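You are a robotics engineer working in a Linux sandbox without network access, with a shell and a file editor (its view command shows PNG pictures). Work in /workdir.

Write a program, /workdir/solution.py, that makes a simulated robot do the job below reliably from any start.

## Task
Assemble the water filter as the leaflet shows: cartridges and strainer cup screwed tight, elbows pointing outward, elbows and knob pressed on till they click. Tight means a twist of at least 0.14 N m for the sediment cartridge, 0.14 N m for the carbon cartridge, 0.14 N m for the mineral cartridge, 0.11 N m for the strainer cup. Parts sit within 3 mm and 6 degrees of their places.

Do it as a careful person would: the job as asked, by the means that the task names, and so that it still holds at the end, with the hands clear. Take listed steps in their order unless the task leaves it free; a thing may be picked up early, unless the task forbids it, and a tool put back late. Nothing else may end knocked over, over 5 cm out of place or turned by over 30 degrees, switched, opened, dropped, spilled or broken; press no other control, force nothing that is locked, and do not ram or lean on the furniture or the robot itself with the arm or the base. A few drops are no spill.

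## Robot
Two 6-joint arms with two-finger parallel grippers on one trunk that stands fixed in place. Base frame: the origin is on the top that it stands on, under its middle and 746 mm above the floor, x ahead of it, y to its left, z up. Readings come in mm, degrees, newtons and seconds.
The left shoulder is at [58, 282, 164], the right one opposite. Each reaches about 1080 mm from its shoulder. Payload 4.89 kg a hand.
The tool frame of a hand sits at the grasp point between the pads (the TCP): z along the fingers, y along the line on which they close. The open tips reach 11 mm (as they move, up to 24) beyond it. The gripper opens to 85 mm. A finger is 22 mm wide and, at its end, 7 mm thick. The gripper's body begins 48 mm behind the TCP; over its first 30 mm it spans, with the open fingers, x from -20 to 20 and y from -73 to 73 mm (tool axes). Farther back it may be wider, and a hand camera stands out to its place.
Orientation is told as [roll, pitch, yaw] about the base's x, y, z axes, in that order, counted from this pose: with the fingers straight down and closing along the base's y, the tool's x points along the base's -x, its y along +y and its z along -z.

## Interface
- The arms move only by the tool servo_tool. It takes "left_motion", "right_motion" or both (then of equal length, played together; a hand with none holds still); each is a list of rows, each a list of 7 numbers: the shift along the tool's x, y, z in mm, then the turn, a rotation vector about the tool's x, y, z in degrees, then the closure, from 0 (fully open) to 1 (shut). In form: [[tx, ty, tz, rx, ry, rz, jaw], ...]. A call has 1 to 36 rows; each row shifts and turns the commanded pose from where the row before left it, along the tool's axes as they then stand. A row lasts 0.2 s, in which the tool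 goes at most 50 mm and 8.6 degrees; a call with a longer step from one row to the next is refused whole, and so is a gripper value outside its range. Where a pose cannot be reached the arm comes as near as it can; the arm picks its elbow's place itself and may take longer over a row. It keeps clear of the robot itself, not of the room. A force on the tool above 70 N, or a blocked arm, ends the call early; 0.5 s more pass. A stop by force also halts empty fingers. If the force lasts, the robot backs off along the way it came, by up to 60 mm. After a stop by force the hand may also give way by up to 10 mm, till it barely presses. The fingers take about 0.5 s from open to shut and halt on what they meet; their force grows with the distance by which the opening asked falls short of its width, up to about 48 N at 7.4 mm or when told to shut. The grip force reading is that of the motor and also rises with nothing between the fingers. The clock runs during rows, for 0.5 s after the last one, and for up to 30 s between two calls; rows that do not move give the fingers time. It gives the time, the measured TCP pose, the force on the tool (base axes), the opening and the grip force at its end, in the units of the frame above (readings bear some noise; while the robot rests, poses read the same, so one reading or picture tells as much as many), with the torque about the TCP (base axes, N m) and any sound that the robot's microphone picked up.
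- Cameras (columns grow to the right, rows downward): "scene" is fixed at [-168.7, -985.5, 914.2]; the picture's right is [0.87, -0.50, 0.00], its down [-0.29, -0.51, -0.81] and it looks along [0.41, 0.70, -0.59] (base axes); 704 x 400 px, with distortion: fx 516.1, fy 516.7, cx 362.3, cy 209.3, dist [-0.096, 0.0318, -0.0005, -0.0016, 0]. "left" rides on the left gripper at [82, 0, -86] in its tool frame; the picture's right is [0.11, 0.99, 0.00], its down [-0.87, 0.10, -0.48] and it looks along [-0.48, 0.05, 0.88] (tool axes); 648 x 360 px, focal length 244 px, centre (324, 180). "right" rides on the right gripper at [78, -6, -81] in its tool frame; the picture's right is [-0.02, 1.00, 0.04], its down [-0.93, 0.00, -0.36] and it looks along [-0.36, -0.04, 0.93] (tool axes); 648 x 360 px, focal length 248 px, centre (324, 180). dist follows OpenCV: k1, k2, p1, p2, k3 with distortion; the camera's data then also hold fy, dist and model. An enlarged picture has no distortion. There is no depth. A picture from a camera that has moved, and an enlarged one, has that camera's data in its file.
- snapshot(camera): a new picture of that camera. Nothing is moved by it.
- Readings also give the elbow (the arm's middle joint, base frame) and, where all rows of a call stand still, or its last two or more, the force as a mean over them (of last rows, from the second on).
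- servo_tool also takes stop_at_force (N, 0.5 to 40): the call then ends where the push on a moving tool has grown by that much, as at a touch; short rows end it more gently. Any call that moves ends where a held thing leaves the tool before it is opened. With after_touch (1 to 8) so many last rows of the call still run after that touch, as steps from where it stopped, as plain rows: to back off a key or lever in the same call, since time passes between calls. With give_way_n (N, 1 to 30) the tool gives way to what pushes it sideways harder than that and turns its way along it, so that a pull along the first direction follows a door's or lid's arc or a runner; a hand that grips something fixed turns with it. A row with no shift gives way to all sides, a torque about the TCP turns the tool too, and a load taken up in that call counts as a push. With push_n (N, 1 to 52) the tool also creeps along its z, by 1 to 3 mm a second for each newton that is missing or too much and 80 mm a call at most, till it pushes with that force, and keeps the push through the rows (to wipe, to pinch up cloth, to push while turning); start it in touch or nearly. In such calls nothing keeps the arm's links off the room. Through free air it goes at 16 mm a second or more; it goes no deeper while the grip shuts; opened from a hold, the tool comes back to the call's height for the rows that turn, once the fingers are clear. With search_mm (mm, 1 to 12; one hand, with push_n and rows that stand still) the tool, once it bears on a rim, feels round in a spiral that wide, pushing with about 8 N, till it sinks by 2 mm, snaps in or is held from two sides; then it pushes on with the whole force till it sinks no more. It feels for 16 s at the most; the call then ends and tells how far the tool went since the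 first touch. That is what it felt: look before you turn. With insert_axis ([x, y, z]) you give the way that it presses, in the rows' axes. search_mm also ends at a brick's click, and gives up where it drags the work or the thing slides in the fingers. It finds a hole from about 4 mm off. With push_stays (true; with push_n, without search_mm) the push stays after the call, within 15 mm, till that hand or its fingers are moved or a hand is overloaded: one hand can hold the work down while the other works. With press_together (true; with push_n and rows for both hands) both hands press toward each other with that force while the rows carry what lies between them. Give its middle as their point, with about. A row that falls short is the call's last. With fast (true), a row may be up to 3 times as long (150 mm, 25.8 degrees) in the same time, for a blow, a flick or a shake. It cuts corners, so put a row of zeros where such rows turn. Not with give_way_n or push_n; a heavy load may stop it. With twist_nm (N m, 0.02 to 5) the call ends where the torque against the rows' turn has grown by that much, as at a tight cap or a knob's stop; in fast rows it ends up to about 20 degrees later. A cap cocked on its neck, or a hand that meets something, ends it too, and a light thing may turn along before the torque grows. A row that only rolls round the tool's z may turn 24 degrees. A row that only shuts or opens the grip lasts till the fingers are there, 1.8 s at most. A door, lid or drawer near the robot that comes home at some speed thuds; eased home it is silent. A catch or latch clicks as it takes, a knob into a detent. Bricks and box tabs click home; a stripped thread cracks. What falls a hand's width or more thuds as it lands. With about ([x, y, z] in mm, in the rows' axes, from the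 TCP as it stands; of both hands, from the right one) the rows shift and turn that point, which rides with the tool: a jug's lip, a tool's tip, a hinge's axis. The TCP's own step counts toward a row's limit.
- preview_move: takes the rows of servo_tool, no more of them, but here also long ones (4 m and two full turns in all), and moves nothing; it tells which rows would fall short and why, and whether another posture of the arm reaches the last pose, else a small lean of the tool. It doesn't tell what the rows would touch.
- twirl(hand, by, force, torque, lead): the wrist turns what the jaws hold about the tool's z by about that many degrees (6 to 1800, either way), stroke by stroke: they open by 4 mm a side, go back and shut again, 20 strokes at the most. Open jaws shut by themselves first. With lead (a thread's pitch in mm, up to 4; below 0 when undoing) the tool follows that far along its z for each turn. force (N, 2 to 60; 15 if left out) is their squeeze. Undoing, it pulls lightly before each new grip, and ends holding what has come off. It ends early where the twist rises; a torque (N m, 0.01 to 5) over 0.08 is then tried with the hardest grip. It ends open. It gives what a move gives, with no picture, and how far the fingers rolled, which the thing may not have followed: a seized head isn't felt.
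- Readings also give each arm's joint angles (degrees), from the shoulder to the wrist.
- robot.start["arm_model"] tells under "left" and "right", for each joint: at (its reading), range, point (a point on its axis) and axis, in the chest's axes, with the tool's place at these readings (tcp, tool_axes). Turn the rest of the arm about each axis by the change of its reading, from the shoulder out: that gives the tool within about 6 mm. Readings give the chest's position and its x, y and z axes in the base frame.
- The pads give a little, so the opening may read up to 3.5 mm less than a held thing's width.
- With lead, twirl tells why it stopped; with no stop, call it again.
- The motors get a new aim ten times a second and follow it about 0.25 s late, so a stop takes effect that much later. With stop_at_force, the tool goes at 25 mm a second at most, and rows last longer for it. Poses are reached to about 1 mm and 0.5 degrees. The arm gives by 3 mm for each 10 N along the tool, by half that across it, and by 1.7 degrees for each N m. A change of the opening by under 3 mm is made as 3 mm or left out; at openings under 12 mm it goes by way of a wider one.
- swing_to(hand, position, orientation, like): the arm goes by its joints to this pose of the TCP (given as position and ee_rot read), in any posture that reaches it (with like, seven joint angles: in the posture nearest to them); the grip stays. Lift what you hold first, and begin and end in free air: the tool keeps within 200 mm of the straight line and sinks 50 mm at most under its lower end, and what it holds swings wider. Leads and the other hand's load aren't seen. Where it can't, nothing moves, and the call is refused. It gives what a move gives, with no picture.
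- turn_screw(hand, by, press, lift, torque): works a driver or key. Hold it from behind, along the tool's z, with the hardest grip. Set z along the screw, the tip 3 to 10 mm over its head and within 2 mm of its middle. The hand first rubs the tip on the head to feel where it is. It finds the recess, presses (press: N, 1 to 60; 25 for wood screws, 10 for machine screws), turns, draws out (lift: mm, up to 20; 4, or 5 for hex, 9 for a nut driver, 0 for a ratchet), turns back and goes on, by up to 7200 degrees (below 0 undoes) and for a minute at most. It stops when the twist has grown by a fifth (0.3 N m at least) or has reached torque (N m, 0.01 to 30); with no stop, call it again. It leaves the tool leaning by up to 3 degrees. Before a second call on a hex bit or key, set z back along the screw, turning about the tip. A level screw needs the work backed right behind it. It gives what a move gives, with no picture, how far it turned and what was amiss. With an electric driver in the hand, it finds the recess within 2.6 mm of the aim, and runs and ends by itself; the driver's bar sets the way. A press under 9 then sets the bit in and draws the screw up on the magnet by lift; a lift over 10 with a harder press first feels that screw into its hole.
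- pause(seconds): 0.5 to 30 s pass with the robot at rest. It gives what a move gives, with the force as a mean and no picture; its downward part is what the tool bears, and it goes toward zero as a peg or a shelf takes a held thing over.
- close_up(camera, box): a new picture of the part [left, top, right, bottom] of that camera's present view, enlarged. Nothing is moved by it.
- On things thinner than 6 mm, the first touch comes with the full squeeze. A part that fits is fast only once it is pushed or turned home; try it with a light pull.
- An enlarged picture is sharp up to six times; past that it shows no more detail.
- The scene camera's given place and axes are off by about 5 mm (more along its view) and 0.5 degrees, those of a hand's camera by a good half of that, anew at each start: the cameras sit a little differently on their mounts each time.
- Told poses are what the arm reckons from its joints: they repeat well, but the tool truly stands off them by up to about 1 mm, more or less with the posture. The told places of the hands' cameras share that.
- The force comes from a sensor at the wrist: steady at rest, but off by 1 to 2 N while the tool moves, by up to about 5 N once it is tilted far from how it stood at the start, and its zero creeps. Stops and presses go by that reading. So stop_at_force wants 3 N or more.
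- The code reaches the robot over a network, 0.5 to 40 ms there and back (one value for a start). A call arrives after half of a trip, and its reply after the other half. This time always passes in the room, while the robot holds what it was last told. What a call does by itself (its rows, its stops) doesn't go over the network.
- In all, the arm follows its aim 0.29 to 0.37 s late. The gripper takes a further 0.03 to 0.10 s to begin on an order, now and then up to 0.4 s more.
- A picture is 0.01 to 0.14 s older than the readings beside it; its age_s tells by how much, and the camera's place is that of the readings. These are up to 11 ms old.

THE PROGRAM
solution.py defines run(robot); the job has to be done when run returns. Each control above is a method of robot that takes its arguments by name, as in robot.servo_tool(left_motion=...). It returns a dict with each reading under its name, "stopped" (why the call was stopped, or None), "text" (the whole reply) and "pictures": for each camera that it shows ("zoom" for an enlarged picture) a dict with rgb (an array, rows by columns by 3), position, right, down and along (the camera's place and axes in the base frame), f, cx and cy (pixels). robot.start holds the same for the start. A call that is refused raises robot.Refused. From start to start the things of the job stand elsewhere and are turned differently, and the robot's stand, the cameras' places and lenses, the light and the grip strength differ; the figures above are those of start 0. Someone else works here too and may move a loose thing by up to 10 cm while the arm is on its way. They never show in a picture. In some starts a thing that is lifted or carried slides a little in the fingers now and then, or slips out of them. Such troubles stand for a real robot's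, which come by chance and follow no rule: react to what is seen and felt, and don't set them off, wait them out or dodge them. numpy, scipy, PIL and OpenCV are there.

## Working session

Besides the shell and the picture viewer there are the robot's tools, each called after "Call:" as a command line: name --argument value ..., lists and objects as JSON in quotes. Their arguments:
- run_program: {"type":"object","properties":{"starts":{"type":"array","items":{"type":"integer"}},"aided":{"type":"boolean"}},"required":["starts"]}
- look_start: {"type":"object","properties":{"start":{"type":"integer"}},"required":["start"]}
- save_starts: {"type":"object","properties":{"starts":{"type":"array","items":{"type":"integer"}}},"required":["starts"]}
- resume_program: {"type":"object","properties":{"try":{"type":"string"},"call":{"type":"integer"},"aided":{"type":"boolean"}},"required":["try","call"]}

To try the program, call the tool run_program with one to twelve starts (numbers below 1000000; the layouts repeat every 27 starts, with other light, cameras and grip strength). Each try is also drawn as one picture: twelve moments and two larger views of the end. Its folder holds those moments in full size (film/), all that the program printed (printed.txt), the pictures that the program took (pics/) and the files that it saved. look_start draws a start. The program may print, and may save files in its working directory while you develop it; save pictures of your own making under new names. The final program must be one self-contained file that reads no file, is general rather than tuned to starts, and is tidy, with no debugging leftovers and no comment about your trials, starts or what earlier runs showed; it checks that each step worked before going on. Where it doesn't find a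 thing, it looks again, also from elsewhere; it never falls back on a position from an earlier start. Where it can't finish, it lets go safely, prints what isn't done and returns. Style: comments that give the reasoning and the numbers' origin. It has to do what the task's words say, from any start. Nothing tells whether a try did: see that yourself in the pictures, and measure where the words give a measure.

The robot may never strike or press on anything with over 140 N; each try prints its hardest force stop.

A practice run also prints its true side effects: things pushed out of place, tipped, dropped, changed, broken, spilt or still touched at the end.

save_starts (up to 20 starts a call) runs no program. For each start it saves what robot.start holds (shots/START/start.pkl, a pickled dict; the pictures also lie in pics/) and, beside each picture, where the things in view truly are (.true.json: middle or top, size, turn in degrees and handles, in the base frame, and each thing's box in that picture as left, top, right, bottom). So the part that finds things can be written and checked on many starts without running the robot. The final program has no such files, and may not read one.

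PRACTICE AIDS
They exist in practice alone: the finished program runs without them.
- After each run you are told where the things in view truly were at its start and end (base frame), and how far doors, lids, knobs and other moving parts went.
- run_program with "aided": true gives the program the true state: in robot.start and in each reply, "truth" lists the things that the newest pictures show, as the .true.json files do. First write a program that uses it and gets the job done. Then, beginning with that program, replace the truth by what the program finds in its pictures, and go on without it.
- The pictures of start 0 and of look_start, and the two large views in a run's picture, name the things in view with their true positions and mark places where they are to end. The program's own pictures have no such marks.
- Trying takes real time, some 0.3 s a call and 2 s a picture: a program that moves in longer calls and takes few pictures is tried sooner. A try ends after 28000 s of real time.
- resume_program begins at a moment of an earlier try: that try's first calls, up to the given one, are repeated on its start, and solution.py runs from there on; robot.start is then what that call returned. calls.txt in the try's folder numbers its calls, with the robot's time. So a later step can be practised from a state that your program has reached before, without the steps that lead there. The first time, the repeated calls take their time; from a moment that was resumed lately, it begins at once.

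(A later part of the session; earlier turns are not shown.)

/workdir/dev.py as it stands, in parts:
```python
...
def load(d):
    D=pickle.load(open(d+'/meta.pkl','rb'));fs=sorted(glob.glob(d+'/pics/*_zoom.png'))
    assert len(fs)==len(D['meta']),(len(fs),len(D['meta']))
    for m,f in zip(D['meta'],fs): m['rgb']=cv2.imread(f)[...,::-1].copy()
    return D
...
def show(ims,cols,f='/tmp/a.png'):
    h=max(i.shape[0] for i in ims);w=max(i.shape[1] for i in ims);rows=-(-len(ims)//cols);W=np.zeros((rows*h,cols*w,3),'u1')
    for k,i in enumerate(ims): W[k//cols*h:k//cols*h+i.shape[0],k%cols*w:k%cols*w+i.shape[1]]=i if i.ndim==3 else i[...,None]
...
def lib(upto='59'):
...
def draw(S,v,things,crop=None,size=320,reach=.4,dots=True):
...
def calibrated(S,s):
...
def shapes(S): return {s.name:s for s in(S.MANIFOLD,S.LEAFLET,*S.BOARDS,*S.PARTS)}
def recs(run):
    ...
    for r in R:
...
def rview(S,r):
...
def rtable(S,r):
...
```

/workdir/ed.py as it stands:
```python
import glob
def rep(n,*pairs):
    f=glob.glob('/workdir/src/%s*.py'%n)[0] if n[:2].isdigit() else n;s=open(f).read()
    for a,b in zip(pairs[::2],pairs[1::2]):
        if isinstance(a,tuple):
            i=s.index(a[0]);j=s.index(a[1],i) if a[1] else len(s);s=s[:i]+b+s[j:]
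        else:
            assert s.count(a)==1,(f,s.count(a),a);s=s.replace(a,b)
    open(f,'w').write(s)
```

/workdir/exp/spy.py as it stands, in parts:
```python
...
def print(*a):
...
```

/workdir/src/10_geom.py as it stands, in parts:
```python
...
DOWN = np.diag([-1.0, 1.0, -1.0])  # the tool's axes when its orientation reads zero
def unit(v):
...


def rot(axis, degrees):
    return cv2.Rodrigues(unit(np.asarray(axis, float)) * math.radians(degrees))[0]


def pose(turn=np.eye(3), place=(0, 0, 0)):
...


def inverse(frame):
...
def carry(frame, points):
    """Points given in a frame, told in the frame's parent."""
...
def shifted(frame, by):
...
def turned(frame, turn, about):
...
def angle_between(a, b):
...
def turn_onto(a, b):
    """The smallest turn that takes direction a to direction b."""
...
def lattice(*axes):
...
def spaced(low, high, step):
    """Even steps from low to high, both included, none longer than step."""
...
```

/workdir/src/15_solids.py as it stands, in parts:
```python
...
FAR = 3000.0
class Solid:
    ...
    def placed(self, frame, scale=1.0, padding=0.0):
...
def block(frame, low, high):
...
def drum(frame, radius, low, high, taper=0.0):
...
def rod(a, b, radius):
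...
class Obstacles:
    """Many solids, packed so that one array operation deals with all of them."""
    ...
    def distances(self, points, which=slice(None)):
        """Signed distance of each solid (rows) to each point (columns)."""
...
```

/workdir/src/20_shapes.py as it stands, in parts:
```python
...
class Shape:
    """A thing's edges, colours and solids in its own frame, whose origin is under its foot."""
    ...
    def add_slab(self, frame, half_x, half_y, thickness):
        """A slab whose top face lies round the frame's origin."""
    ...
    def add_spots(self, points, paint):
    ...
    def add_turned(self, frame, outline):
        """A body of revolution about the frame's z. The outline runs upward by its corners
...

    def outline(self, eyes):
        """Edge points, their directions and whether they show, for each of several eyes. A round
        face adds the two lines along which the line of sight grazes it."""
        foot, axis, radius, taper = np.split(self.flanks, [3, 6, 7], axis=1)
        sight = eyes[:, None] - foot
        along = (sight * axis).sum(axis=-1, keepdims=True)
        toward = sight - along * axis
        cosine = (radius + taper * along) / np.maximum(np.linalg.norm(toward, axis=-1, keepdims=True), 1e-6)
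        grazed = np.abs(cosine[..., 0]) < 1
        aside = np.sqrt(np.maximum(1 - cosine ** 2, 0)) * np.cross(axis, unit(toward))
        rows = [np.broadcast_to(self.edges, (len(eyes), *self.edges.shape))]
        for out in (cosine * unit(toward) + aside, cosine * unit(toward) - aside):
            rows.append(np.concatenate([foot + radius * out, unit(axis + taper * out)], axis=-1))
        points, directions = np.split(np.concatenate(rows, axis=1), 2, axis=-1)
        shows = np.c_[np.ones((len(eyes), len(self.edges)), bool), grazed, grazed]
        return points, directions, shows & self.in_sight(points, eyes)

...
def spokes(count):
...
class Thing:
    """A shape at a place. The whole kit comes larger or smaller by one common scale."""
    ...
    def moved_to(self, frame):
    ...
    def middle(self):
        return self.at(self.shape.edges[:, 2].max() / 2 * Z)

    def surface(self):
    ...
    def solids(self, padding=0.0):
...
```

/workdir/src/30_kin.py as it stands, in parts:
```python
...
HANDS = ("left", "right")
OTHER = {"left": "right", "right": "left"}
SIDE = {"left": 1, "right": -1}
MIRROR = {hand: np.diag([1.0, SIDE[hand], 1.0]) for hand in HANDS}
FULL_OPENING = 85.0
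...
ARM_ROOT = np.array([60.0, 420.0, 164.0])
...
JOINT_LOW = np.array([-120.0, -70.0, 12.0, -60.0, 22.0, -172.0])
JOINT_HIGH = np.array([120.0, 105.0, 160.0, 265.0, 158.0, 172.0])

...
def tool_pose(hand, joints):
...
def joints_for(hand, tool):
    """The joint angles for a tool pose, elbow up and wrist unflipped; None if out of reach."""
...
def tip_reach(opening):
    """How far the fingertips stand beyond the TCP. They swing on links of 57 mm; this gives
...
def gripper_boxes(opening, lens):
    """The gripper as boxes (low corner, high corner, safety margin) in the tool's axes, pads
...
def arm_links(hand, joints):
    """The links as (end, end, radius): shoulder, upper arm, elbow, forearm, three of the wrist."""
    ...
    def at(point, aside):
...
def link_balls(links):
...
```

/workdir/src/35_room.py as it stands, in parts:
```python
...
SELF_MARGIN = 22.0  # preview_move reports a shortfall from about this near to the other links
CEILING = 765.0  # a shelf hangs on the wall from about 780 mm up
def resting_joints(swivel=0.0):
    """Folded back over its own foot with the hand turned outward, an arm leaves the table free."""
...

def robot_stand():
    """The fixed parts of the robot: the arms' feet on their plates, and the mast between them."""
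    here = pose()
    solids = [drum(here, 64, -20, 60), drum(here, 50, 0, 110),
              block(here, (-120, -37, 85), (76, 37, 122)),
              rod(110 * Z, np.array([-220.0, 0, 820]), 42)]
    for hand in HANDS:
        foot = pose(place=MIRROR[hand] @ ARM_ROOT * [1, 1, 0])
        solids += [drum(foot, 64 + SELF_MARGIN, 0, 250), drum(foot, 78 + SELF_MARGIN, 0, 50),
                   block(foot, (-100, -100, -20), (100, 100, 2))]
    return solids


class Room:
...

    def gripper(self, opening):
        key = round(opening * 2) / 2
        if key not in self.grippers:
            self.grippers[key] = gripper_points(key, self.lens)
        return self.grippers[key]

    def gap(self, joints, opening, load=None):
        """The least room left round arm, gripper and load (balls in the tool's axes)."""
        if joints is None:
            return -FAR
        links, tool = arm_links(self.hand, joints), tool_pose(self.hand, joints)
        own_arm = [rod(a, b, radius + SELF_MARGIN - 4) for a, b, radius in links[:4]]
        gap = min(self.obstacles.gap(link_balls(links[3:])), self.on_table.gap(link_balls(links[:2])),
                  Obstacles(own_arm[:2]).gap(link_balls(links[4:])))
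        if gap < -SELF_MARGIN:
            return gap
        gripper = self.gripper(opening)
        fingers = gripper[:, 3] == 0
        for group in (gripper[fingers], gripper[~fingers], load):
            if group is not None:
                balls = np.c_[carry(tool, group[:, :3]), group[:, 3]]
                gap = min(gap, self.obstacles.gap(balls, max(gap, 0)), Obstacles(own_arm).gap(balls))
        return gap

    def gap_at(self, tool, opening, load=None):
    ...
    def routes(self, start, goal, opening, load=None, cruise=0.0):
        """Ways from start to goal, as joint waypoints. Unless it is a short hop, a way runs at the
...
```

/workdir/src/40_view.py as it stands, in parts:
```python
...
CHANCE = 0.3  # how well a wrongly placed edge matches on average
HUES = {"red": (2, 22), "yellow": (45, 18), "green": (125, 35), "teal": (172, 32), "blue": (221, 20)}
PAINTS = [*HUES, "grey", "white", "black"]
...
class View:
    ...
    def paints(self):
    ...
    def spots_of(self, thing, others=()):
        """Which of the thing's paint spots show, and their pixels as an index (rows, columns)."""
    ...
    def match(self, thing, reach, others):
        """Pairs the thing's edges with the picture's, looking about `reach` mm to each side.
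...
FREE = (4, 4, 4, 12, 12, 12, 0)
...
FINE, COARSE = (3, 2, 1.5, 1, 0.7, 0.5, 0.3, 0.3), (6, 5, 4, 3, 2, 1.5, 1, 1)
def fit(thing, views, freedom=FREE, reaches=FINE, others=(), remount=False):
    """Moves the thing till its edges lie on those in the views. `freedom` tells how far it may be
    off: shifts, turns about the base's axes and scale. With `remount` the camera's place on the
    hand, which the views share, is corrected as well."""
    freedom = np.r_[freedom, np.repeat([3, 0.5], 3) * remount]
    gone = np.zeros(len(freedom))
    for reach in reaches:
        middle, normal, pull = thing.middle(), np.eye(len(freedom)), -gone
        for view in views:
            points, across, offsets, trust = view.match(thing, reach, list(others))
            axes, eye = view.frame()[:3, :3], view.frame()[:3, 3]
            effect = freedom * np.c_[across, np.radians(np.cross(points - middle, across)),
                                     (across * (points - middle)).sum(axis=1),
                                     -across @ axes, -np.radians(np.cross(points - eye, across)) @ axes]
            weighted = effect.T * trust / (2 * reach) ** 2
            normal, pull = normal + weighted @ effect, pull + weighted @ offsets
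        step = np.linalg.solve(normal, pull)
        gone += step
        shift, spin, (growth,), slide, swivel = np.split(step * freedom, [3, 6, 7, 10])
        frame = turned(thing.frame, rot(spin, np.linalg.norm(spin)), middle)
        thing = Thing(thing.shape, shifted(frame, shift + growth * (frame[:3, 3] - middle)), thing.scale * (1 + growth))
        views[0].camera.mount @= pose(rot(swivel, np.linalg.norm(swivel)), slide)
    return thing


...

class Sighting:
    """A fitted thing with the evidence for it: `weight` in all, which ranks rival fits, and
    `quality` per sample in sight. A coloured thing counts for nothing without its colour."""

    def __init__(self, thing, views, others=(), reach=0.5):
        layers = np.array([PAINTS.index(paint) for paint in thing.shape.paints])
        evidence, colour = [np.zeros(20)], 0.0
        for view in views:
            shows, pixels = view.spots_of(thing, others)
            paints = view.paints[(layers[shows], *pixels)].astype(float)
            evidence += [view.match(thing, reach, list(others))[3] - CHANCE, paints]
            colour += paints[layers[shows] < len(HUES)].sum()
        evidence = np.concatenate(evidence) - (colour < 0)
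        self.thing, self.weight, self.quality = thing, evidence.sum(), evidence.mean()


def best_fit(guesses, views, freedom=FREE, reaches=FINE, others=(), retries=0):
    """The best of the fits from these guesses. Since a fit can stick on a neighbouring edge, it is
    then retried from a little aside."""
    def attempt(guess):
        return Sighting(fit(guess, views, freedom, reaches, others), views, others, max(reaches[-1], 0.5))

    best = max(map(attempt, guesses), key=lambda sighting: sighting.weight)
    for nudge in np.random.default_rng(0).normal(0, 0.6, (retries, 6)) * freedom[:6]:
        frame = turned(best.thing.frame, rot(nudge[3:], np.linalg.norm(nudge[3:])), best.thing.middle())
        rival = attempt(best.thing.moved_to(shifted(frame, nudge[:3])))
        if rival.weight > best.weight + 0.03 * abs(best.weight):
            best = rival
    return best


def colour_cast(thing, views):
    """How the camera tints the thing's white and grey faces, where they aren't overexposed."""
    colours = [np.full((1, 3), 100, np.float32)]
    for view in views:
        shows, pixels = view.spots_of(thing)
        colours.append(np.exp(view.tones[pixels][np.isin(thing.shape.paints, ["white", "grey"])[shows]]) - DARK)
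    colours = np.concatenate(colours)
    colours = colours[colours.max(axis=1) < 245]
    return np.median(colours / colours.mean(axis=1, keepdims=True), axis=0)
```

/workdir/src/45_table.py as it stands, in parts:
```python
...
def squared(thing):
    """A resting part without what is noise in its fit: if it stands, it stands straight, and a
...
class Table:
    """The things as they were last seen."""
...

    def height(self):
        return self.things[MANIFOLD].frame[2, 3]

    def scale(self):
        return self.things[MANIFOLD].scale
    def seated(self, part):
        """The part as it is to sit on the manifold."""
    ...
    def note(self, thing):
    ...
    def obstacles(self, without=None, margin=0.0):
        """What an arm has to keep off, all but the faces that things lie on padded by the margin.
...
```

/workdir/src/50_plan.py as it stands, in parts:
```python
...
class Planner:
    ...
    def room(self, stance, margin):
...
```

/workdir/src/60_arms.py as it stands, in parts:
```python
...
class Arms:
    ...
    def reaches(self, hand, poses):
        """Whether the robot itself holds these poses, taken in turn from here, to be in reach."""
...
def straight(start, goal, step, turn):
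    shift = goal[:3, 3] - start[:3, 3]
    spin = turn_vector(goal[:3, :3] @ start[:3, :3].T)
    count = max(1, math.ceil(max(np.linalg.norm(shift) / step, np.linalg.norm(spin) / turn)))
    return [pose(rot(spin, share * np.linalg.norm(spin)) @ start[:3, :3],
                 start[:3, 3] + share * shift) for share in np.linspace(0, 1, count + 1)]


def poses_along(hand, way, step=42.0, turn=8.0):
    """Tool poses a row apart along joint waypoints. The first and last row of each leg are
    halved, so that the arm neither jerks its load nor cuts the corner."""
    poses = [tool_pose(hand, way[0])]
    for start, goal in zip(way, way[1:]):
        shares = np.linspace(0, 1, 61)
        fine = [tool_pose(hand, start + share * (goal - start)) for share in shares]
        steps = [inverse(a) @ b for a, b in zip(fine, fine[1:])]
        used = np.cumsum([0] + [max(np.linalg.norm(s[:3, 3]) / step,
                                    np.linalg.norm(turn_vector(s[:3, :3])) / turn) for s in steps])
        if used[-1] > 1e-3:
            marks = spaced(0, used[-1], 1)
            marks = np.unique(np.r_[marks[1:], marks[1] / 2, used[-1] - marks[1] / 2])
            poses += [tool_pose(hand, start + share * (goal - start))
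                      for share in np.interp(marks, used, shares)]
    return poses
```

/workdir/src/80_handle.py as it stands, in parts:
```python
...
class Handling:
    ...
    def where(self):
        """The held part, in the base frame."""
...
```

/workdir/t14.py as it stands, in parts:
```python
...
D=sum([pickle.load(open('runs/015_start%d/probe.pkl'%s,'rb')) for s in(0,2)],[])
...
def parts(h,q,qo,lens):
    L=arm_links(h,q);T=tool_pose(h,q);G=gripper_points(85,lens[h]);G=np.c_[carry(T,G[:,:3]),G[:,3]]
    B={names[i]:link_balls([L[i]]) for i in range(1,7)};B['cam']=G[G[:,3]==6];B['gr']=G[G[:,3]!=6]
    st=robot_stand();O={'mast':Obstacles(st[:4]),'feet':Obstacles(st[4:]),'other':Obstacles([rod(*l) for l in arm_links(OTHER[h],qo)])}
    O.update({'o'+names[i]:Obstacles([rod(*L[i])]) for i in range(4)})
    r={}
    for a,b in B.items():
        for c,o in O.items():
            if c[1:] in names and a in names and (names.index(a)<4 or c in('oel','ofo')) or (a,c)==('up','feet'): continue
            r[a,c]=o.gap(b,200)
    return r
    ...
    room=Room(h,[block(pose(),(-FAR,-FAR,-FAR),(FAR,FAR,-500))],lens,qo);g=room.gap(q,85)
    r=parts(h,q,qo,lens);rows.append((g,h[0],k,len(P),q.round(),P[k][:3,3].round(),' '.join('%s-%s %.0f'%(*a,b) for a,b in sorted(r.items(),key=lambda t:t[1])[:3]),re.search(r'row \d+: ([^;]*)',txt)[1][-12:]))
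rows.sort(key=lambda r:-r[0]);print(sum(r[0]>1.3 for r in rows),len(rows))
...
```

```bash
cd /workdir && export OMP_NUM_THREADS=1 OPENBLAS_NUM_THREADS=1; python - <<'E'
from ed import rep
rep('40',('class Sighting:','def colour_cast'),'''class Sighting:
    """A fitted thing with the evidence for it: `weight` in all, which ranks rival fits, and
    `quality` per sample in sight. Where paints count, a coloured thing is nothing without its
    colour. From close by they don't, since the hand's shadow takes the colour away."""

    def __init__(self, thing, views, others, reach, painted):
        layers = np.array([PAINTS.index(paint) for paint in thing.shape.paints])
        evidence, colour = [np.zeros(20)], 0.0  # the zeros keep a glimpse from counting for much
        for view in views:
            evidence.append(view.match(thing, reach, others)[3] - CHANCE)
            if painted:
                shows, pixels = view.spots_of(thing, others)
                evidence.append(view.paints[(layers[shows], *pixels)].astype(float))
                colour += evidence[-1][layers[shows] < len(HUES)].sum()
        evidence = np.concatenate(evidence) - (colour < 0)
        self.thing, self.weight, self.quality = thing, evidence.sum(), evidence.mean()


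def best_fit(guesses, views, freedom=FREE, reaches=FINE, others=(), retries=0, painted=True):
    """The best of the fits from these guesses. Since a fit can stick on a neighbouring edge, it is
    then retried from a little aside."""
    def attempt(guess):
        thing = fit(guess, views, freedom, reaches, others)
        return Sighting(thing, views, list(others), max(reaches[-1], 0.5), painted)

    best = max(map(attempt, guesses), key=lambda sighting: sighting.weight)
    for nudge in np.random.default_rng(0).normal(0, 0.6, (retries, 6)) * freedom[:6]:
        frame = turned(best.thing.frame, rot_by(nudge[3:]), best.thing.middle())
        rival = attempt(best.thing.moved_to(shifted(frame, nudge[:3])))
        if rival.weight > best.weight + 0.03 * abs(best.weight):
            best = rival
    return best


''','rot(spin, np.linalg.norm(spin))','rot_by(spin)','rot(swivel, np.linalg.norm(swivel))','rot_by(swivel)')
rep('10',('def rot(axis','def pose'),'''def rot_by(turn_vector):
    return cv2.Rodrigues(np.radians(turn_vector))[0]


def rot(axis, degrees):
    return rot_by(degrees * unit(np.asarray(axis, float)))


''')
rep('60','rot(spin, share * np.linalg.norm(spin))','rot_by(share * spin)')
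E
cat > t16.py <<'E'
# edges-only refit quality: true place vs wrong places
from dev import *
S=lib();from sol import *
SH=shapes(S);out={}
for run in sys.argv[1:]:
  for i,r in enumerate(recs(run)):
    if r['tag'] not in('inspect','inspect_hold','inspect_seat','inspect_manifold') or not r['fits'] or not r['tiles'][-1]['file']: continue
    name,g,f,sc,q=r['fits'][-1];v=rview(S,r);T=rtable(S,r)
    if r['tag']=='inspect_hold': f=r['tool']@f
    t=Thing(SH[name],f,sc);o=[] if r['tag']=='inspect_hold' else T.solids(t.shape)
    a=Sighting(t,[v],o,.5,False).quality
    b=max(best_fit([t.moved_to(shifted(f,d))],[v],(.5,.5,.1,2,2,8,0),FINE[4:],o,painted=False).quality for d in 9*spokes(3))
    out.setdefault((r['tag'][7:],name.split()[-1]),[]).append((a,b))
for k,v in sorted(out.items()): v=np.array(v);print(*k,len(v),'true',np.sort(v[:,0])[:4],'wrong',np.sort(v[:,1])[-3:])
E
python t16.py 014_start0 014_start3 014_start12
```

```text
 cartridge 17 true [0.39 0.4  0.4  0.4 ] wrong [-0.01  0.03  0.2 ]
 cup 6 true [0.37 0.38 0.4  0.4 ] wrong [-0.08 -0.07 -0.05]
 elbow 13 true [0.3  0.32 0.36 0.37] wrong [-0.07 -0.05  0.06]
 knob 4 true [0.36 0.42 0.42 0.43] wrong [-0.14 -0.13 -0.11]
 strainer 5 true [0.28 0.28 0.31 0.31] wrong [-0.18 -0.16 -0.04]
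_hold cartridge 16 true [0.31 0.35 0.35 0.36] wrong [-0.03 -0.02 -0.02]
_hold cup 6 true [0.36 0.39 0.42 0.46] wrong [-0.12 -0.1  -0.05]
_hold elbow 12 true [0.3  0.3  0.34 0.37] wrong [-0.11 -0.05  0.  ]
_hold knob 4 true [0.23 0.3  0.3  0.31] wrong [-0.16 -0.15 -0.15]
_hold strainer 3 true [0.33 0.34 0.36] wrong [-0.16 -0.15 -0.12]
_manifold manifold 39 true [0.26 0.32 0.34 0.36] wrong [-0.01  0.    0.01]
_seat cartridge 9 true [0.39 0.41 0.42 0.42] wrong [-0.02 -0.01  0.04]
_seat cup 3 true [0.31 0.35 0.41] wrong [-0.17 -0.13 -0.13]
_seat elbow 4 true [0.31 0.32 0.35 0.38] wrong [-0.1  -0.09 -0.08]
_seat strainer 3 true [0.19 0.31 0.37] wrong [-0.14 -0.03  0.03]
```

```bash
cd /workdir && export OMP_NUM_THREADS=1 OPENBLAS_NUM_THREADS=1; python - <<'E'
from dev import *
S=lib();SH=shapes(S);ims=[]
for run in('014_start0','014_start3','014_start12'):
  for i,r in enumerate(recs(run)):
    if r['fits'] and r['fits'][-1][0]=='mesh strainer' and r['tag'] in('inspect','inspect_hold'):
        name,g,f,sc,q=r['fits'][-1]
        if r['tag']=='inspect_hold': f=r['tool']@f
        ims.append(draw(S,rview(S,r),[S.Thing(SH[name],f,sc)],1.3,240,dots=False))
show(ims[:8],4)
E
```

```text
(no output)
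```

View /tmp/a.png

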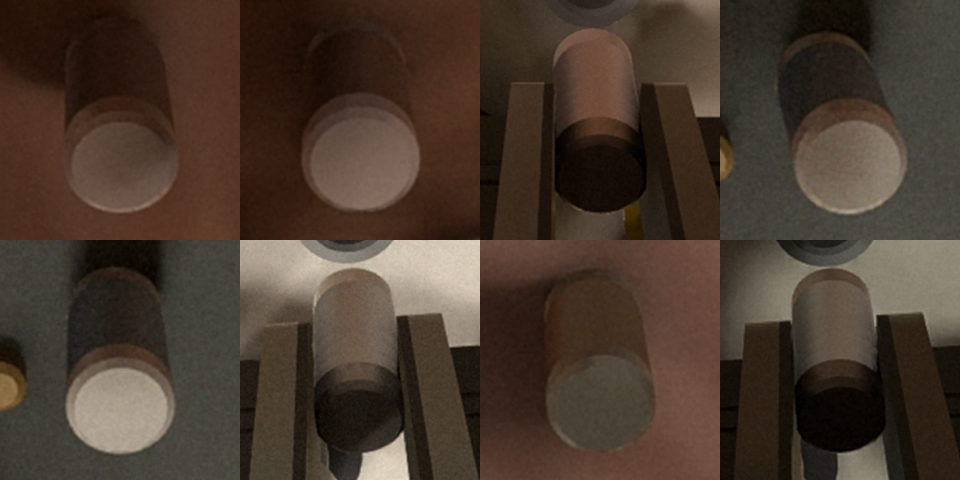

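```bash
cd /workdir && python - <<'E'
import json,glob,collections
C=collections.defaultdict(list)
for s in list(range(29))+[54]:
    tr={}
    for f in glob.glob('shots/%d/pics/*.true.json'%s):
        J=json.load(open(f));J=J['things'] if isinstance(J,dict) else J
        tr.update({t['name']:t for t in J})
    for k,t in tr.items(): C[k].append((t['tilt'],s))
for k,v in C.items(): print(k,len(v),dict(collections.Counter(10*round(t/10) for t,_ in v)),[s for t,s in v if t>10] if 'mesh' in k or 'knob' in k else [s for t,s in v if t>120])
E
cat t6.py | head -40; ls runs | grep 013; cat t13.py
```

```text
filter manifold 30 {0: 30} []
mesh strainer 30 {0: 30} []
sediment cartridge 30 {90: 19, 0: 8, 100: 2, 80: 1} []
carbon cartridge 30 {90: 27, 0: 2, 100: 1} []
mineral cartridge 29 {0: 6, 90: 17, 100: 5, 80: 1} []
strainer cup 30 {90: 25, 180: 4, 110: 1} [5, 9, 16, 22]
red elbow 30 {90: 27, 120: 2, 100: 1} [20]
blue elbow 30 {90: 26, 70: 1, 110: 2, 120: 1} [24]
flow knob 29 {0: 29} []
water filter leaflet 30 {0: 30} []
cartridge board 21 {0: 21} []
fittings board 24 {0: 24} []
from dev import *
S=lib();from sol import *
def rests(shape):
    step=10 if shape in(YELLOW,BLACK,GREEN) else 15
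    yaws=[rot(Z,a) for a in range(0,360,step)]
    if shape in(RED,BLUE): return yaws[::2]+[y@rot(Y,94)@rot(Z,r) for y in yaws for r in(-82,82)]
    return [np.eye(3),rot(Y,180)]+[y@rot(Y,90) for y in yaws]
ims=[];out={}
for s in [int(a) for a in sys.argv[1:]] or STARTS:
    D=calibrated(S,s);man=D['man'];z=man.frame[2,3];print('start',s)
    for h,bd,parts in(('left',BOARDS[0],PARTS[:3]),('right',BOARDS[1],PARTS[3:])):
        V=[view(S,D,h,'scan%d'%k,D['mount'][h]) for k in range(3)];y=man.frame[1,3]+SIDE[h]*225;t0=time.time();R=[]
        for c in candidates(Thing(bd,pose(),man.scale),[rot(Z,a) for a in range(0,360,4)],lattice(np.arange(120,500,7),np.arange(y-130,y+130,7),[z]),V,7,4):
            f=fit(c,V,FLAT,(5,4,3,2,1,1));R.append((agreement(f,V),f))
        R.sort(key=lambda r:-r[0][0]);f=R[0][1];t=D['truth'][bd.name];out[s,bd.name]=f.frame
        print('  ',bd.name[:6],f.middle()-t['centre'],round(wrapped(heading(f.frame[:3,0])-t['yaw']),1),np.array([r[0][1] for r in R]),round(time.time()-t0,1))
        for sh in parts:
            t0=time.time();R=[];st=5 if h=='left' else 3;t=D['truth'][sh.name]
            for k,c in enumerate(candidates(Thing(sh,pose(),man.scale),rests(sh),lattice(np.arange(20,570,st),np.arange(y-210,y+210,st),[z,z+10*man.scale]),V,st,12)):
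                f=fit(c,V);R.append((agreement(f,V),f,k))
            R.sort(key=lambda r:-r[0][0]);f=R[0][1];e=f.middle()-t['centre'];out[s,sh.name]=f.frame
            far=[r[0] for r in R if np.linalg.norm(r[1].middle()-f.middle())>25][:1];alt=[r[0] for r in R if angle_between(r[1].frame[:3,2],f.frame[:3,2])>20 and np.linalg.norm(r[1].middle()-f.middle())<25][:1]
            print('  ',sh.name[:6],e.round(1),round(angle_between(f.frame[:3,2],Z)-t['tilt']),'k',R[0][2],np.array(R[0][0]),'alt',np.ravel(alt),'far',np.ravel(far),round(time.time()-t0,1),flush=True)
            ims.append(draw(S,V[2],[f],1.3,200))
show(ims,8);pickle.dump(out,open('/tmp/fits%s.pkl'%sys.argv[1],'wb'))
013_start0
013_start12
013_start3
013_start4
from dev import *
S=lib();from sol import *
for s in (3,4,12,0): moved('013_start%d'%s)
r=recs('013_start4')[23];T=rtable(S,r);lens={h:np.array([80,0,-83.]) for h in HANDS}
P=Planner(T,lens,PARTS[0]);m=next(P.moves());th=T.things[PARTS[0]];room=P.room((m.hand,0),0)
a,b=[joints_for(m.hand,shifted(m.grip.tool(f),30*Z)) for f in(th.frame,m.goal)];print(m.hand,a,b)
h=th.moved_to(m.grip.hold);load=np.c_[h.surface(),np.full(len(h.surface()),2)]
for f in (th.frame,m.goal): print([round(room.gap_at(shifted(m.grip.tool(f),z*Z),47,load),1) for z in range(0,300,30)])
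```

```bash
cd /workdir && export OMP_NUM_THREADS=1 OPENBLAS_NUM_THREADS=1; cat > src/25_kit.py <<'E'


# ---------------------------------------------------------------------------
# The kit. Its sizes, at scale 1, were measured in close-ups.
# ---------------------------------------------------------------------------

DECK = 34.0  # height of the manifold's top
DISC = 2.0  # thickness of the coloured discs on it
BOARD_TOP = 10.0
ELBOW_SIDES = [rot(Y, 94) @ rot(Z, roll) for roll in (82, -82)]  # lying on collar, head and spout


class Part(Shape):
    """A loose part. Its foot goes to `seat` on the manifold, where it is "screwed", "pressed" or
    just "set". Less than `entry` above that, it has got past the rim of its port. Fingers may take
    it at the `grip_heights`; the first is best, with their tips `inset` beyond it."""

    def __init__(self, name, spacing, seat, fastening, entry, grip_heights, inset):
        super().__init__(name, spacing)
        self.seat, self.fastening, self.entry = np.array(seat), fastening, entry
        self.grip_heights, self.inset = grip_heights, inset
        self.spout = None  # if it has one, along its x: the heading wanted on the manifold

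    def rests(self):
        """The ways in which it comes to rest, close enough together for a fit to take over."""
        yaws = [rot(Z, yaw) for yaw in range(0, 360, 12)]
        if self.spout is None:
            return [np.eye(3), rot(Y, 180)] + [yaw @ rot(X, 90) for yaw in yaws]
        return [yaw @ rest for yaw in yaws for rest in (np.eye(3), *ELBOW_SIDES)]


def cartridge(name, colour, x):
    part = Part(f"{name} cartridge", 4, (x, 28, DECK + DISC + 1), "screwed",
                entry=10, grip_heights=(96, 78, 55, 32), inset=12)
    part.add_turned(pose(), [(7, 0, None), (19.8, 0, "grey"), (19.8, 13.2, colour),
                             (24.2, 18, colour), (24.2, 29.8, "white"), (24.2, 70.2, colour),
                             (24.5, 104, colour), (21, 110, colour), (0, 110, None)])
    return part


def mesh():
    part = Part("mesh strainer", 1.5, (-36, -42, DECK), "set",
                entry=5, grip_heights=(25, 16), inset=7)
    part.add_turned(pose(), [(0, 0, None), (7, 0, None), (7, 3, "grey"), (7, 27, None),
                             (7, 30.5, None), (5.7, 32, "white"), (0, 32, None)])
    return part


def cup():
    part = Part("strainer cup", 2, (-36, -42, DECK), "screwed",
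                entry=8.5, grip_heights=(30, 21), inset=11)
    part.add_turned(pose(), [(12, 0, None), (16.8, 0, "grey"), (16.8, 12, None), (16, 12, None),
                             (15.9, 35, "grey"), (15.9, 40.2, None), (13.5, 42, "grey"),
                             (0, 42, None)])
    return part


def elbow(colour, x):
    part = Part(f"{colour} elbow", 2, (x, -42, DECK + DISC), "pressed",
                entry=6, grip_heights=(28, 24, 6), inset=10)
    part.add_turned(pose(), [(5.3, 0, None), (11.3, 0, colour), (11.3, 14, None), (9.7, 14, colour),
                             (9.7, 34.6, colour), (6.4, 38, colour), (0, 38, None)])
    part.add_turned(pose(rot(Y, 90), 27 * Z), [
        (7.8, 5, colour), (7.8, 18.8, None), (6.8, 18.8, None), (6.8, 22.1, None), (0, 22.1, None)])
    part.spout = 0 if x > 0 else 180
    return part


def knob():
    part = Part("flow knob", 2, (36, -42, DECK + DISC), "pressed",
                entry=6, grip_heights=(20, 16), inset=9)
    part.add_turned(pose(), [(0, 0, "teal"), (11, 0, "teal"), (11, 11.2, "teal"),
                             (14.7, 11.2, "teal"), (14.9, 23.4, None), (13.1, 26, "teal"),
                             (0, 26, None)])
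    return part


def manifold():
    shape = Shape("manifold", 3)
    shape.add_slab(pose(place=31.5 * Z), 129.7, 69.7, 31.5)  # its rounded rim shows at this height
    shape.solids += [block(pose(), (-126, -66, 0), (126, 66, DECK)),
                     block(pose(), (-132, -72, 0), (132, 72, 6))]
    shape.add_spots(lattice(np.arange(-120, 121, 20), [-13], [DECK]), "white")
    for x, y, radius, colour, stud, height in [
            (-80, 28, 29, "yellow", 5.3, 15), (0, 28, 29, "black", 5.3, 15),
            (80, 28, 29, "green", 5.3, 15), (-102, -42, 16, "red", 4.8, 14.5),
            (102, -42, 16, "blue", 4.8, 14.5), (36, -42, 12, "grey", 3.3, 12.3)]:
        shape.add_turned(pose(place=(x, y, DECK)), [
            (radius, 0, None), (radius, DISC, colour), (stud, DISC, None), (stud, height, None),
            (0, height, None)])
    shape.add_turned(pose(place=(-36, -42, DECK)),
                     [(11.6, 0, None), (11.6, 10.4, None), (8.5, 10.4, None)])
    return shape


def board(name, half_x, half_y, pegs):
    shape = Shape(name, 4)
    shape.add_slab(pose(place=BOARD_TOP * Z), half_x, half_y, BOARD_TOP)
    shape.add_spots(lattice(spaced(8 - half_x, half_x - 8, 25), spaced(8 - half_y, half_y - 8, 25),
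                            [BOARD_TOP]), "grey")
    for x, y, radius in pegs:
        shape.add_turned(pose(place=(x, y, BOARD_TOP)),
                         [(radius, 0, None), (radius, 7, None), (0, 7, None)])
    return shape


def leaflet():
    """An A3 sheet that leans back by 30 degrees, with steps for the stand behind it."""
    shape, sheet = Shape("leaflet", 6), pose(rot(X, 60), (0, 75, 135))
    shape.add_slab(sheet, 210, 150, 20)
    shape.add_spots(carry(sheet, lattice(spaced(-200, 200, 25), [-140, 0, 140], [0])), "grey")
    shape.solids += [block(pose(), (-210, front, 0), (210, 195, 1.7 * front))
                     for front in range(20, 141, 30)]
    return shape


MANIFOLD, LEAFLET, MESH, CUP = manifold(), leaflet(), mesh(), cup()
BOARDS = (board("cartridge board", 45, 120, [(0, -80, 4.5), (0, 0, 4.5), (0, 80, 4.5)]),
          board("fittings board", 75, 105, [(30, 70, 4), (-35, -70, 4), (35, 0, 12)]))
# In the leaflet's order.
PARTS = (cartridge("sediment", "yellow", -80), cartridge("carbon", "black", 0),
         cartridge("mineral", "green", 80), MESH, CUP, elbow("red", -102), elbow("blue", 102),
         knob())
E
python - <<'E'
from ed import rep
rep('20','''    def outline(self, eyes):''','''    def height(self):
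        return self.edges[:, 2].max()

    def outline(self, eyes):''','self.shape.edges[:, 2].max() / 2','self.shape.height() / 2')
rep('30','105.0, 160.0, 265.0','105.0, 153.0, 265.0')
rep('35',('def robot_stand','    def gripper(self'),'''def mast():
    """The post between the arms, with its bracket and the mast that leans back from it."""
    return [drum(pose(), 64, -20, 60), drum(pose(), 50, 0, 110),
            block(pose(), (-120, -37, 85), (76, 37, 122)),
            rod(np.array([15.0, 0, 110]), np.array([-220.0, 0, 820]), 42)]


def feet():
    """The arms' feet on their plates."""
    places = [pose(place=MIRROR[hand] @ ARM_ROOT * [1, 1, 0]) for hand in HANDS]
    return [solid for place in places for solid in (
        drum(place, 64 + SELF_MARGIN, 0, 250), drum(place, 78 + SELF_MARGIN, 0, 50),
        block(place, (-100, -100, -20), (100, 100, 2)))]


class Room:
    """What stands round one arm: the things on the table, the robot and the other arm."""

    def __init__(self, hand, things, lenses, other_joints):
        self.hand, self.lens, other = hand, lenses[hand], OTHER[hand]
        tool = tool_pose(other, other_joints)
        other_arm = [rod(*link) for link in arm_links(other, other_joints)]
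        other_arm += [block(tool, low, high)
                      for low, high, _ in gripper_boxes(FULL_OPENING, lenses[other])]
        other_arm.append(drum(tool, 40, -200, -96))
        fixed = mast() + [solid.placed(pose(), padding=SELF_MARGIN) for solid in other_arm]
        shelf = block(pose(), (250, -FAR, CEILING), (FAR, FAR, FAR))
        self.obstacles = Obstacles(things + fixed + feet() + [shelf])
        # The shoulder swings round low enough to meet a standing cartridge, but never the table.
        self.by_shoulder = Obstacles([solid for solid in things if solid.half[0] < FAR] + fixed)
        self.grippers = {}

''',('        own_arm = [rod','        if gap < -SELF_MARGIN'),'''        own_arm = [rod(a, b, radius + SELF_MARGIN) for a, b, radius in links[:4]]
        gap = min(self.by_shoulder.gap(link_balls(links[:3])),
                  self.obstacles.gap(link_balls(links[3:])),
                  Obstacles(own_arm[:2]).gap(link_balls(links[4:])))
''')
E
sed -n '/def gap(self, joints/,/def gap_at/p' src/35_room.py; python - <<'E'
from dev import *
S=lib('45');from sol import *
import cProfile,pstats
SH=shapes(S);T=Table();T.surveyed=True
for k,v in pickle.load(open('tables/0.pkl','rb')).items():T.note(Thing(SH[k],*v))
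lens={h:np.array([80,0,-83.]) for h in HANDS}
for sv in(True,False):
  T.surveyed=sv;room=Room('left',T.obstacles(),lens,resting_joints())
  print([round(room.gap(resting_joints(s),85)) for s in range(-80,60,10)])
t0=time.time()
for i in range(200): room.gap_at(pose(DOWN,(300,200,160)),50)
print((time.time()-t0)/200)
E
```

```text
    def gap(self, joints, opening, load=None):
        """The least room left round arm, gripper and load (balls in the tool's axes)."""
        if joints is None:
            return -FAR
        links, tool = arm_links(self.hand, joints), tool_pose(self.hand, joints)
        own_arm = [rod(a, b, radius + SELF_MARGIN) for a, b, radius in links[:4]]
        gap = min(self.by_shoulder.gap(link_balls(links[:3])),
                  self.obstacles.gap(link_balls(links[3:])),
                  Obstacles(own_arm[:2]).gap(link_balls(links[4:])))
        if gap < -SELF_MARGIN:
            return gap
        gripper = self.gripper(opening)
        fingers = gripper[:, 3] == 0
        for group in (gripper[fingers], gripper[~fingers], load):
            if group is not None:
                balls = np.c_[carry(tool, group[:, :3]), group[:, 3]]
                gap = min(gap, self.obstacles.gap(balls, max(gap, 0)), Obstacles(own_arm).gap(balls))
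        return gap

    def gap_at(self, tool, opening, load=None):
[-25, -25, -25, -25, -25, -25, -25, -25, -25, -25, -25, -25, -25, -25]
[-25, -25, -25, -25, -25, -25, -25, -25, -25, -25, -25, -25, -25, -25]
0.0012496674060821532
```

```bash
cd /workdir && export OMP_NUM_THREADS=1 OPENBLAS_NUM_THREADS=1; python - <<'E'
src=open('t14.py').read().split('rows=[]')[0].replace("st=robot_stand()","st=mast()+feet()").replace("lib()","lib('45')")
exec(src)
lens=D[0][4]
for q in([0,-45,105,60,150,0],[0,-45,105,60,135,0],[0,-45,105,60,120,0],[0,-45,105,60,90,0],[0,-45,100,75,150,0],[0,-45,90,45,150,0],[0,-45,90,80,150,0]):
    q=np.array(q,float);r=parts('left',q,resting_joints(),lens);print(q,tool_pose('left',q)[:3,3].round(),' '.join('%s-%s %.0f'%(*a,b) for a,b in sorted(r.items(),key=lambda t:t[1])[:3]))
L=arm_links('left',resting_joints());print(Obstacles(mast()).gap(link_balls(L[:3]),500),[l[1].round() for l in L])
E
```

```text
[  0. -45. 105.  60. 150.   0.] [199. 496. 540.] cam-ofo -2 gr-ofo 35 up-mast 186
[  0. -45. 105.  60. 135.   0.] [199. 457. 489.] cam-ofo 26 gr-ofo 51 up-mast 186
[  0. -45. 105.  60. 120.   0.] [199. 407. 451.] cam-ofo 53 gr-ofo 66 gr-feet 174
[  0. -45. 105.  60.  90.   0.] [199. 286. 419.] gr-ofo 85 cam-ofo 106 gr-feet 171
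[  0. -45. 100.  75. 150.   0.] [216. 496. 610.] cam-ofo 2 gr-ofo 35 up-mast 186
[  0. -45.  90.  45. 150.   0.] [137. 496. 621.] cam-ofo -9 gr-ofo 35 up-mast 186
[  0. -45.  90.  80. 150.   0.] [188. 496. 700.] cam-ofo 3 gr-ofo 35 up-mast 186
146.14268493652344 [array([ 60., 248., 164.]), array([-241.,  282.,  465.]), array([-241.,  413.,  465.]), array([ 99., 413., 661.]), array([ 99., 286., 661.]), array([199., 286., 661.]), array([199., 329., 636.])]
```

```bash
cd /workdir && export OMP_NUM_THREADS=1 OPENBLAS_NUM_THREADS=1; python - <<'E'
from ed import rep
rep('35','60.0, 150.0, 0.0','60.0, 128.0, 0.0')
E
cat > src/50_plan.py <<'E'


# ---------------------------------------------------------------------------
# Grips
# ---------------------------------------------------------------------------

HOVER = 65.0  # how far back along the fingers a hand waits and looks before it closes in
LIFT = 30.0  # loads rise and sink this far straight up and down
LEAST_GAP = 1.3  # the arm's and the cameras' errors together
LEAST_BITE = 3.0  # a round part that is caught nearer to the pads' edge shoots out
STANDING, LYING = 0, 90  # leans of a part


def within_pad(from_tips):
    """How far inside the outline of a pad (22 by 38 mm) these points lie, seen along the tool's y."""
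    return np.minimum(11 - np.abs(from_tips[:, 0]), 19 - np.abs(from_tips[:, 2] + 19))


class Grip:
    """A way to hold a part: `hold` is the part's frame in the tool's. The fingertips reach `inset`
    beyond the point of its axis at `height`, and open by `slack` on each side."""

    def __init__(self, thing, turn, height, inset, slack):
        from_tips = (thing.scale * (thing.shape.surface - height * Z)) @ turn - inset * Z
        inner, pinched, outer = (np.r_[0, from_tips[within_pad(from_tips) > depth, 1]]
                                 for depth in (1, -1, -3))
        self.width = np.ptp(pinched)
        self.is_sure = np.ptp(outer) - np.ptp(inner) < 3  # no collar is just caught or just missed
        self.opening = min(self.width + 2 * slack, FULL_OPENING)
        centring = [0, -(pinched.min() + pinched.max()) / 2, tip_reach(self.width) - inset]
        self.hold = pose(turn.T, centring - thing.scale * height * turn[2])

    def tool(self, frame, back=0.0):
        """The tool's pose for the part in this frame, drawn back along the fingers."""
        return frame @ inverse(self.hold) @ pose(place=-back * Z)

    def passes_over(self, thing, room):
        """Whether the open hand gets into this grip without touching the part."""
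        part, gripper = Obstacles(thing.moved_to(self.hold).solids()), room.gripper(self.opening)
        return all(part.gap(gripper - [0, 0, back, 0]) > LEAST_GAP for back in (0, 12, 30))

    def fits_in(self, room, frame):
        """Whether there is room to come, close and lift; or, backward, to set down and leave."""
        stations = ([(self.tool(frame), self.width)]
                    + [(self.tool(frame, back), self.opening) for back in (0, HOVER, 12, 32)]
                    + [(shifted(self.tool(frame), up * Z), self.width) for up in (LIFT, LIFT / 2)])
        return all(room.gap_at(*station) >= LEAST_GAP for station in stations)


def grip_turn(roll, lean, flip):
    """The tool's axes in a part's: it closes across the part's axis, along its x turned by roll,
    and leans from pointing at the part's foot."""
    return rot(Z, roll) @ rot(X, lean) @ rot(Z, flip) @ DOWN


def top_grips(thing, slack):
    """Grips from straight above, as mounting wants them. An elbow is taken by its back and the end
    of its spout: only so does the hand fit beside the cartridges."""
    part = thing.shape
    for roll in range(0, 360, 15 if part.spout is None else 180):
        yield Grip(thing, grip_turn(roll, 0, 90), part.grip_heights[0], part.inset, slack)


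def slanted_grips(thing, slack, lean):
    """All other grips, best first, for a part that is to be set down at this lean. The hand
    should slant about as far one way when it takes it as the other way when it sets it down."""
    part, ground, options = thing.shape, thing.surface()[:, 2].min(), []
    rolls = range(0, 180, 15) if part.spout is None else (-8, 0, 8, 90)
    angles = itertools.product(rolls, np.arange(-180, 180, 7.5), (90, -90))
    ways = [(turn, height, rank) for turn in itertools.starmap(grip_turn, angles)
            for rank, height in enumerate(part.grip_heights)]
    if part.height() * thing.scale < FULL_OPENING - 2 * slack:  # end to end
        ways += [(rot(Z, roll) @ rot(X, flip), part.height() / 2, 3)
                 for roll in range(0, 360, 15) for flip in (90, -90)]
    upright_flanks = (part.flanks[:, 5] > 0.9) & (np.abs(part.flanks[:, 7]) < 0.1)
    for turn, height, rank in ways:
        across, closing, pointing = (thing.frame[:3, :3] @ turn).T
        skew, slant = abs(angle_between(closing, Z) - 90), angle_between(pointing, -Z)
        slant_after = angle_between(turn[:, 2], -upward(part, turn[:, 2], lean))
        if skew > 40 or max(slant, slant_after) > 70:
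            continue
        # The fingertips' lowest corner stays 2 mm above what the part rests on.
        spare = thing.at(height * Z)[2] - ground - 2 - 11 * abs(across[2]) - 20 * abs(closing[2])
        axis = thing.scale * (part.flanks[upright_flanks, :3] - height * Z) @ turn
        for inset in np.arange(min(part.inset, spare / abs(pointing[2])), -8, -3):
            bite = min(within_pad(axis - inset * Z).max(), 8)
            if bite > LEAST_BITE:
                cost = skew / 12 + (slant ** 2 + slant_after ** 2) / 900 + 0.5 * rank - 0.5 * bite
                options.append((cost - 0.01 * inset, turn, height, inset))
    grips = (Grip(thing, *option, slack) for _, *option in sorted(options, key=lambda o: o[0]))
    return (grip for grip in grips if grip.is_sure)


def upward(part, pointing, lean):
    """What is up, in the part's axes, once fingers that point this way have set it down."""
    if lean == STANDING:
        return Z
    if part.spout is None:
        return unit(-pointing * [1, 1, 0] + 1e-6 * X)
    return min(ELBOW_SIDES, key=lambda rest: rest[2] @ pointing)[2]


# ---------------------------------------------------------------------------
# Choosing a hand, a grip and a place
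# ---------------------------------------------------------------------------

class Move:
    """A hand takes a part with a grip and brings it into the frame `goal`, which may be its seat.
    The other arm meanwhile rests with its first joint at `swivel`."""

    def __init__(self, stance, grip, goal, mounts):
        (self.hand, self.swivel), self.grip, self.goal, self.mounts = stance, grip, goal, mounts


class Planner:
    """Finds the next move for one part. Only a part that stands can be taken from above and
    mounted, so any other is first stood up on a free place, or laid where that can be done."""

    def __init__(self, table, lenses, part):
        self.table, self.lenses, self.part = table, lenses, part
        self.rooms, self.outlooks = {}, {}
        near = "left" if table.things[part].middle()[1] > 0 else "right"
        self.stances = [(hand, swivel) for swivel in (0, 35, -60) for hand in (near, OTHER[near])]
        self.places = {hand: list(itertools.islice(self.free_places(hand), 8)) for hand in HANDS}

    def room(self, stance, margin):
        if (stance, margin) not in self.rooms:
            self.rooms[stance, margin] = Room(stance[0], self.table.obstacles(self.part, margin),
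                                              self.lenses, resting_joints(stance[1]))
        return self.rooms[stance, margin]

    def free_places(self, hand):
        """Places on the bare table, roomy and near ones first, out of the shoulders' swing."""
        table = self.table
        places = lattice(np.arange(200, 620, 20), SIDE[hand] * np.arange(-100, 521, 20),
                         [table.height()])
        things, walls = Obstacles(table.solids(self.part) + mast()), Obstacles(table.walls())
        clear = np.minimum(things.distances(places + 5 * Z).min(axis=0),
                           walls.distances(places).min(axis=0) - 120)
        way = np.linalg.norm(places - table.things[self.part].middle(), axis=1)
        from_root = np.linalg.norm((places @ MIRROR[hand] - ARM_ROOT)[:, :2], axis=1)
        worth = np.where((clear > 42) & (from_root > 265), np.minimum(clear, 100) - way / 10, -FAR)
        while worth.max() > -FAR:
            place = places[worth.argmax()]
            yield place
            worth[np.linalg.norm(places - place, axis=1) < 70] = -FAR

    def placings(self, thing, stance, grip, lean):
        """Frames in which a part so held can be set down at this lean, the least turned first."""
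        up, room = upward(self.part, grip.hold[2, :3], lean), self.room(stance, 8)
        hand = room.gripper(grip.opening)
        lowest = (carry(inverse(grip.hold), hand[:, :3]) @ up - hand[:, 3]).min()
        if lowest < thing.scale * (self.part.surface @ up).min() + LEAST_GAP:
            return
        turn = turn_onto(thing.frame[:3, :3] @ up, Z) @ thing.frame[:3, :3]
        for place in self.places[stance[0]]:
            for yaw in sorted(range(-180, 180, 30), key=abs):
                frame = shifted(thing.resting(rot(Z, yaw) @ turn), place)
                if grip.fits_in(room, frame):
                    yield frame

    def takes(self, thing, grips, stance, margin):
        room = self.room(stance, margin)
        return (grip for grip in grips
                if grip.fits_in(room, thing.frame) and grip.passes_over(thing, room))

    def seatings(self, grip, stance):
        """The frames in which a part so held can be seated. Best are those that put the camera in
        front of the manifold, where it sees most of it."""
        seat, front = self.table.seated(self.part).frame, -self.table.things[MANIFOLD].frame[:3, 1]
        goals = [seat @ pose(rot(Z, yaw))
                 for yaw in (range(0, 360, 10) if self.part.spout is None else [0])]
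        goals.sort(key=lambda goal: -grip.tool(goal)[:3, 0] @ front)
        return (goal for goal in goals if grip.fits_in(self.room(stance, 0), goal))

    def mountings(self, thing, margin, slack):
        def roll(move):
            return np.ptp([joints_for(move.hand, move.grip.tool(frame))[5]
                           for frame in (thing.frame, move.goal)])

        for stance in self.stances:
            moves = [Move(stance, grip, goal, True)
                     for grip in self.takes(thing, top_grips(thing, slack), stance, margin)
                     for goal in itertools.islice(self.seatings(grip, stance), 1)]
            yield from sorted(moves, key=roll)

    def leads_on(self, thing, lean):
        """Whether a part set down like this could be taken further, with room to spare."""
        key = tuple(np.round(thing.frame, 1).ravel())
        if key not in self.outlooks:
            if lean == STANDING:
                ways = (True for stance in self.stances
                        for grip in self.takes(thing, top_grips(thing, 6), stance, 8)
                        for _ in self.seatings(grip, stance))
            else:
                ways = self.shiftings(thing, 8, 6, STANDING)
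            self.outlooks[key] = any(ways)
        return self.outlooks[key]

    def shiftings(self, thing, margin, slack, lean):
        for stance in self.stances:
            for grip in self.takes(thing, slanted_grips(thing, slack, lean), stance, margin):
                for goal in self.placings(thing, stance, grip, lean):
                    if self.leads_on(squared(thing.moved_to(goal)), lean):
                        yield Move(stance, grip, goal, False)
                        break

    def has_route(self, move):
        thing, room = self.table.things[self.part], self.room((move.hand, move.swivel), 0)
        ends = [joints_for(move.hand, shifted(move.grip.tool(frame), LIFT * Z))
                for frame in (thing.frame, move.goal)]
        return any(room.routes(*ends, move.grip.width, thing.moved_to(move.grip.hold).balls()))

    def moves(self):
        """Room round the fingers counts for more than saving a move."""
        thing = self.table.things[self.part]
        for margin, slack in ((4, 6), (1.5, 4), (0, 3), (-4, 2.5)):
            if thing.lean() < 10:
                yield from filter(self.has_route, self.mountings(thing, margin, slack))
            for lean in (STANDING, LYING):
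                yield from filter(self.has_route, self.shiftings(thing, margin, slack, lean))
E
python - <<'E'
from ed import rep
rep('20','''    def balls(self):''','''    def resting(self, turn):
        """Its frame when it is turned so and rests on the base frame's origin."""
        tipped = self.moved_to(pose(turn))
        return pose(turn, -np.r_[tipped.middle()[:2], tipped.surface()[:, 2].min()])

    def balls(self):''')
rep('40',('    frames = []\n    for turn in turns','    if len(spots) > 1500'),'    frames = np.array([thing.resting(turn) for turn in turns])\n')
E
python t10.py
```

```text
 0 sed L(47>52)L | car L(38>52)L | min L | mes R(3>7)R | str R(36>60)R | red L(26>67)L | blu L(26>67)L | flo L | 
 1 sed L | car R(30>60)L | min L(26>68)L | mes L | str L35(31>60)L | red L35(19>19)[3s]R35(41>52)L | blu NONE 20s | flo R(30>30)R | 
 2 sed L | car L(37>52)L | min L(22>8)[10s]L(38>52)L | mes R | str R(47>45)R | red R(4>4)L(34>60)L | blu R(56>38)R | flo R | 
 3 sed L(15>15)[7s]L(37>67)L | car R(27>68)[6s]R | min L(38>52)L | mes L | str R(31>60)L | red L(25>67)R | blu R(48>45)R | flo R(30>30)L | 
 4 sed R(33>60)[8s]L | car L | min L(45>45)L | mes R | str L(60>0)[14s]R(45>45)R | red R(34>60)L | blu R(34>60)R | flo L | 
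 5 sed L(45>45)L | car L(45>45)L | min L(45>45)L | mes R | str R(45>45)[2s]R(38>52)R | red R(7>26)R(49>45)R | blu R(26>68)L | flo R | 
 6 sed L | car L(45>45)L | min L(23>67)L | mes R | str R(55>37)R | red NONE 16s | blu R(18>19)R(41>52)R | flo L | 
 8 sed L(45>45)L | car L(23>67)L | min R(27>67)R | mes R(38>52)[8s]R(53>37)R | str R(39>52)R | red R(13>11)L(34>60)R | blu R(4>4)R(49>45)L | flo R | 
 9 sed L(39>52)L | car L(45>45)L | min L(41>68)L | mes R | str R(38>53)R(45>45)R | red R(7>4)R(34>60)R | blu R(13>60)L | flo L | 
10 sed L(0>0)L | car L(30>60)L | min L(22>22)[5s]L(45>45)L | mes R | str R(10>8)[2s]R(30>60)R | red R(34>60)L | blu R(24>8)R(41>52)L | flo R | 
12 sed L(46>52)L | car L(45>45)L | min L | mes R | str R(29>67)R | red R(26>68)R | blu R(16>3)R(26>68)R | flo R(23>23)R | 
17 sed L(45>45)L | car L(22>67)L | min L(23>67)L | mes R | str R(39>52)L | red R(19>19)R(34>60)R | blu L(26>68)L | flo R(30>30)L | 
```

```bash
cd /workdir && export OMP_NUM_THREADS=1 OPENBLAS_NUM_THREADS=1; python - <<'E'
from dev import *
S=lib();from sol import *
SH=shapes(S);ims=[]
for s,n in((6,'red elbow'),(1,'blue elbow')):
    T=Table();T.surveyed=True
    for k,v in pickle.load(open('tables/%d.pkl'%s,'rb')).items():T.note(Thing(SH[k],*v))
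    t=T.things[SH[n]];print(t.frame[:3].round(2).tolist(),t.lean(),T.height())
    D=calibrated(S,s)
    for k in (0,2):ims.append(draw(S,view(S,D,'right','scan%d'%k,D['mount']['right']),[t],3.5,240,dots=False))
show(ims,4)
E
```

```text
[[0.91, -0.15, 0.38, 499.63], [-0.39, -0.01, 0.92, -240.07], [-0.14, -0.99, -0.07, 4.78]] 93.93947941266336 -7.897271997321789
[[-0.84, -0.1, 0.53, 357.59], [0.52, 0.12, 0.85, -298.95], [-0.15, 0.99, -0.04, 11.48]] 92.5362874575918 -0.9771146840657907
```

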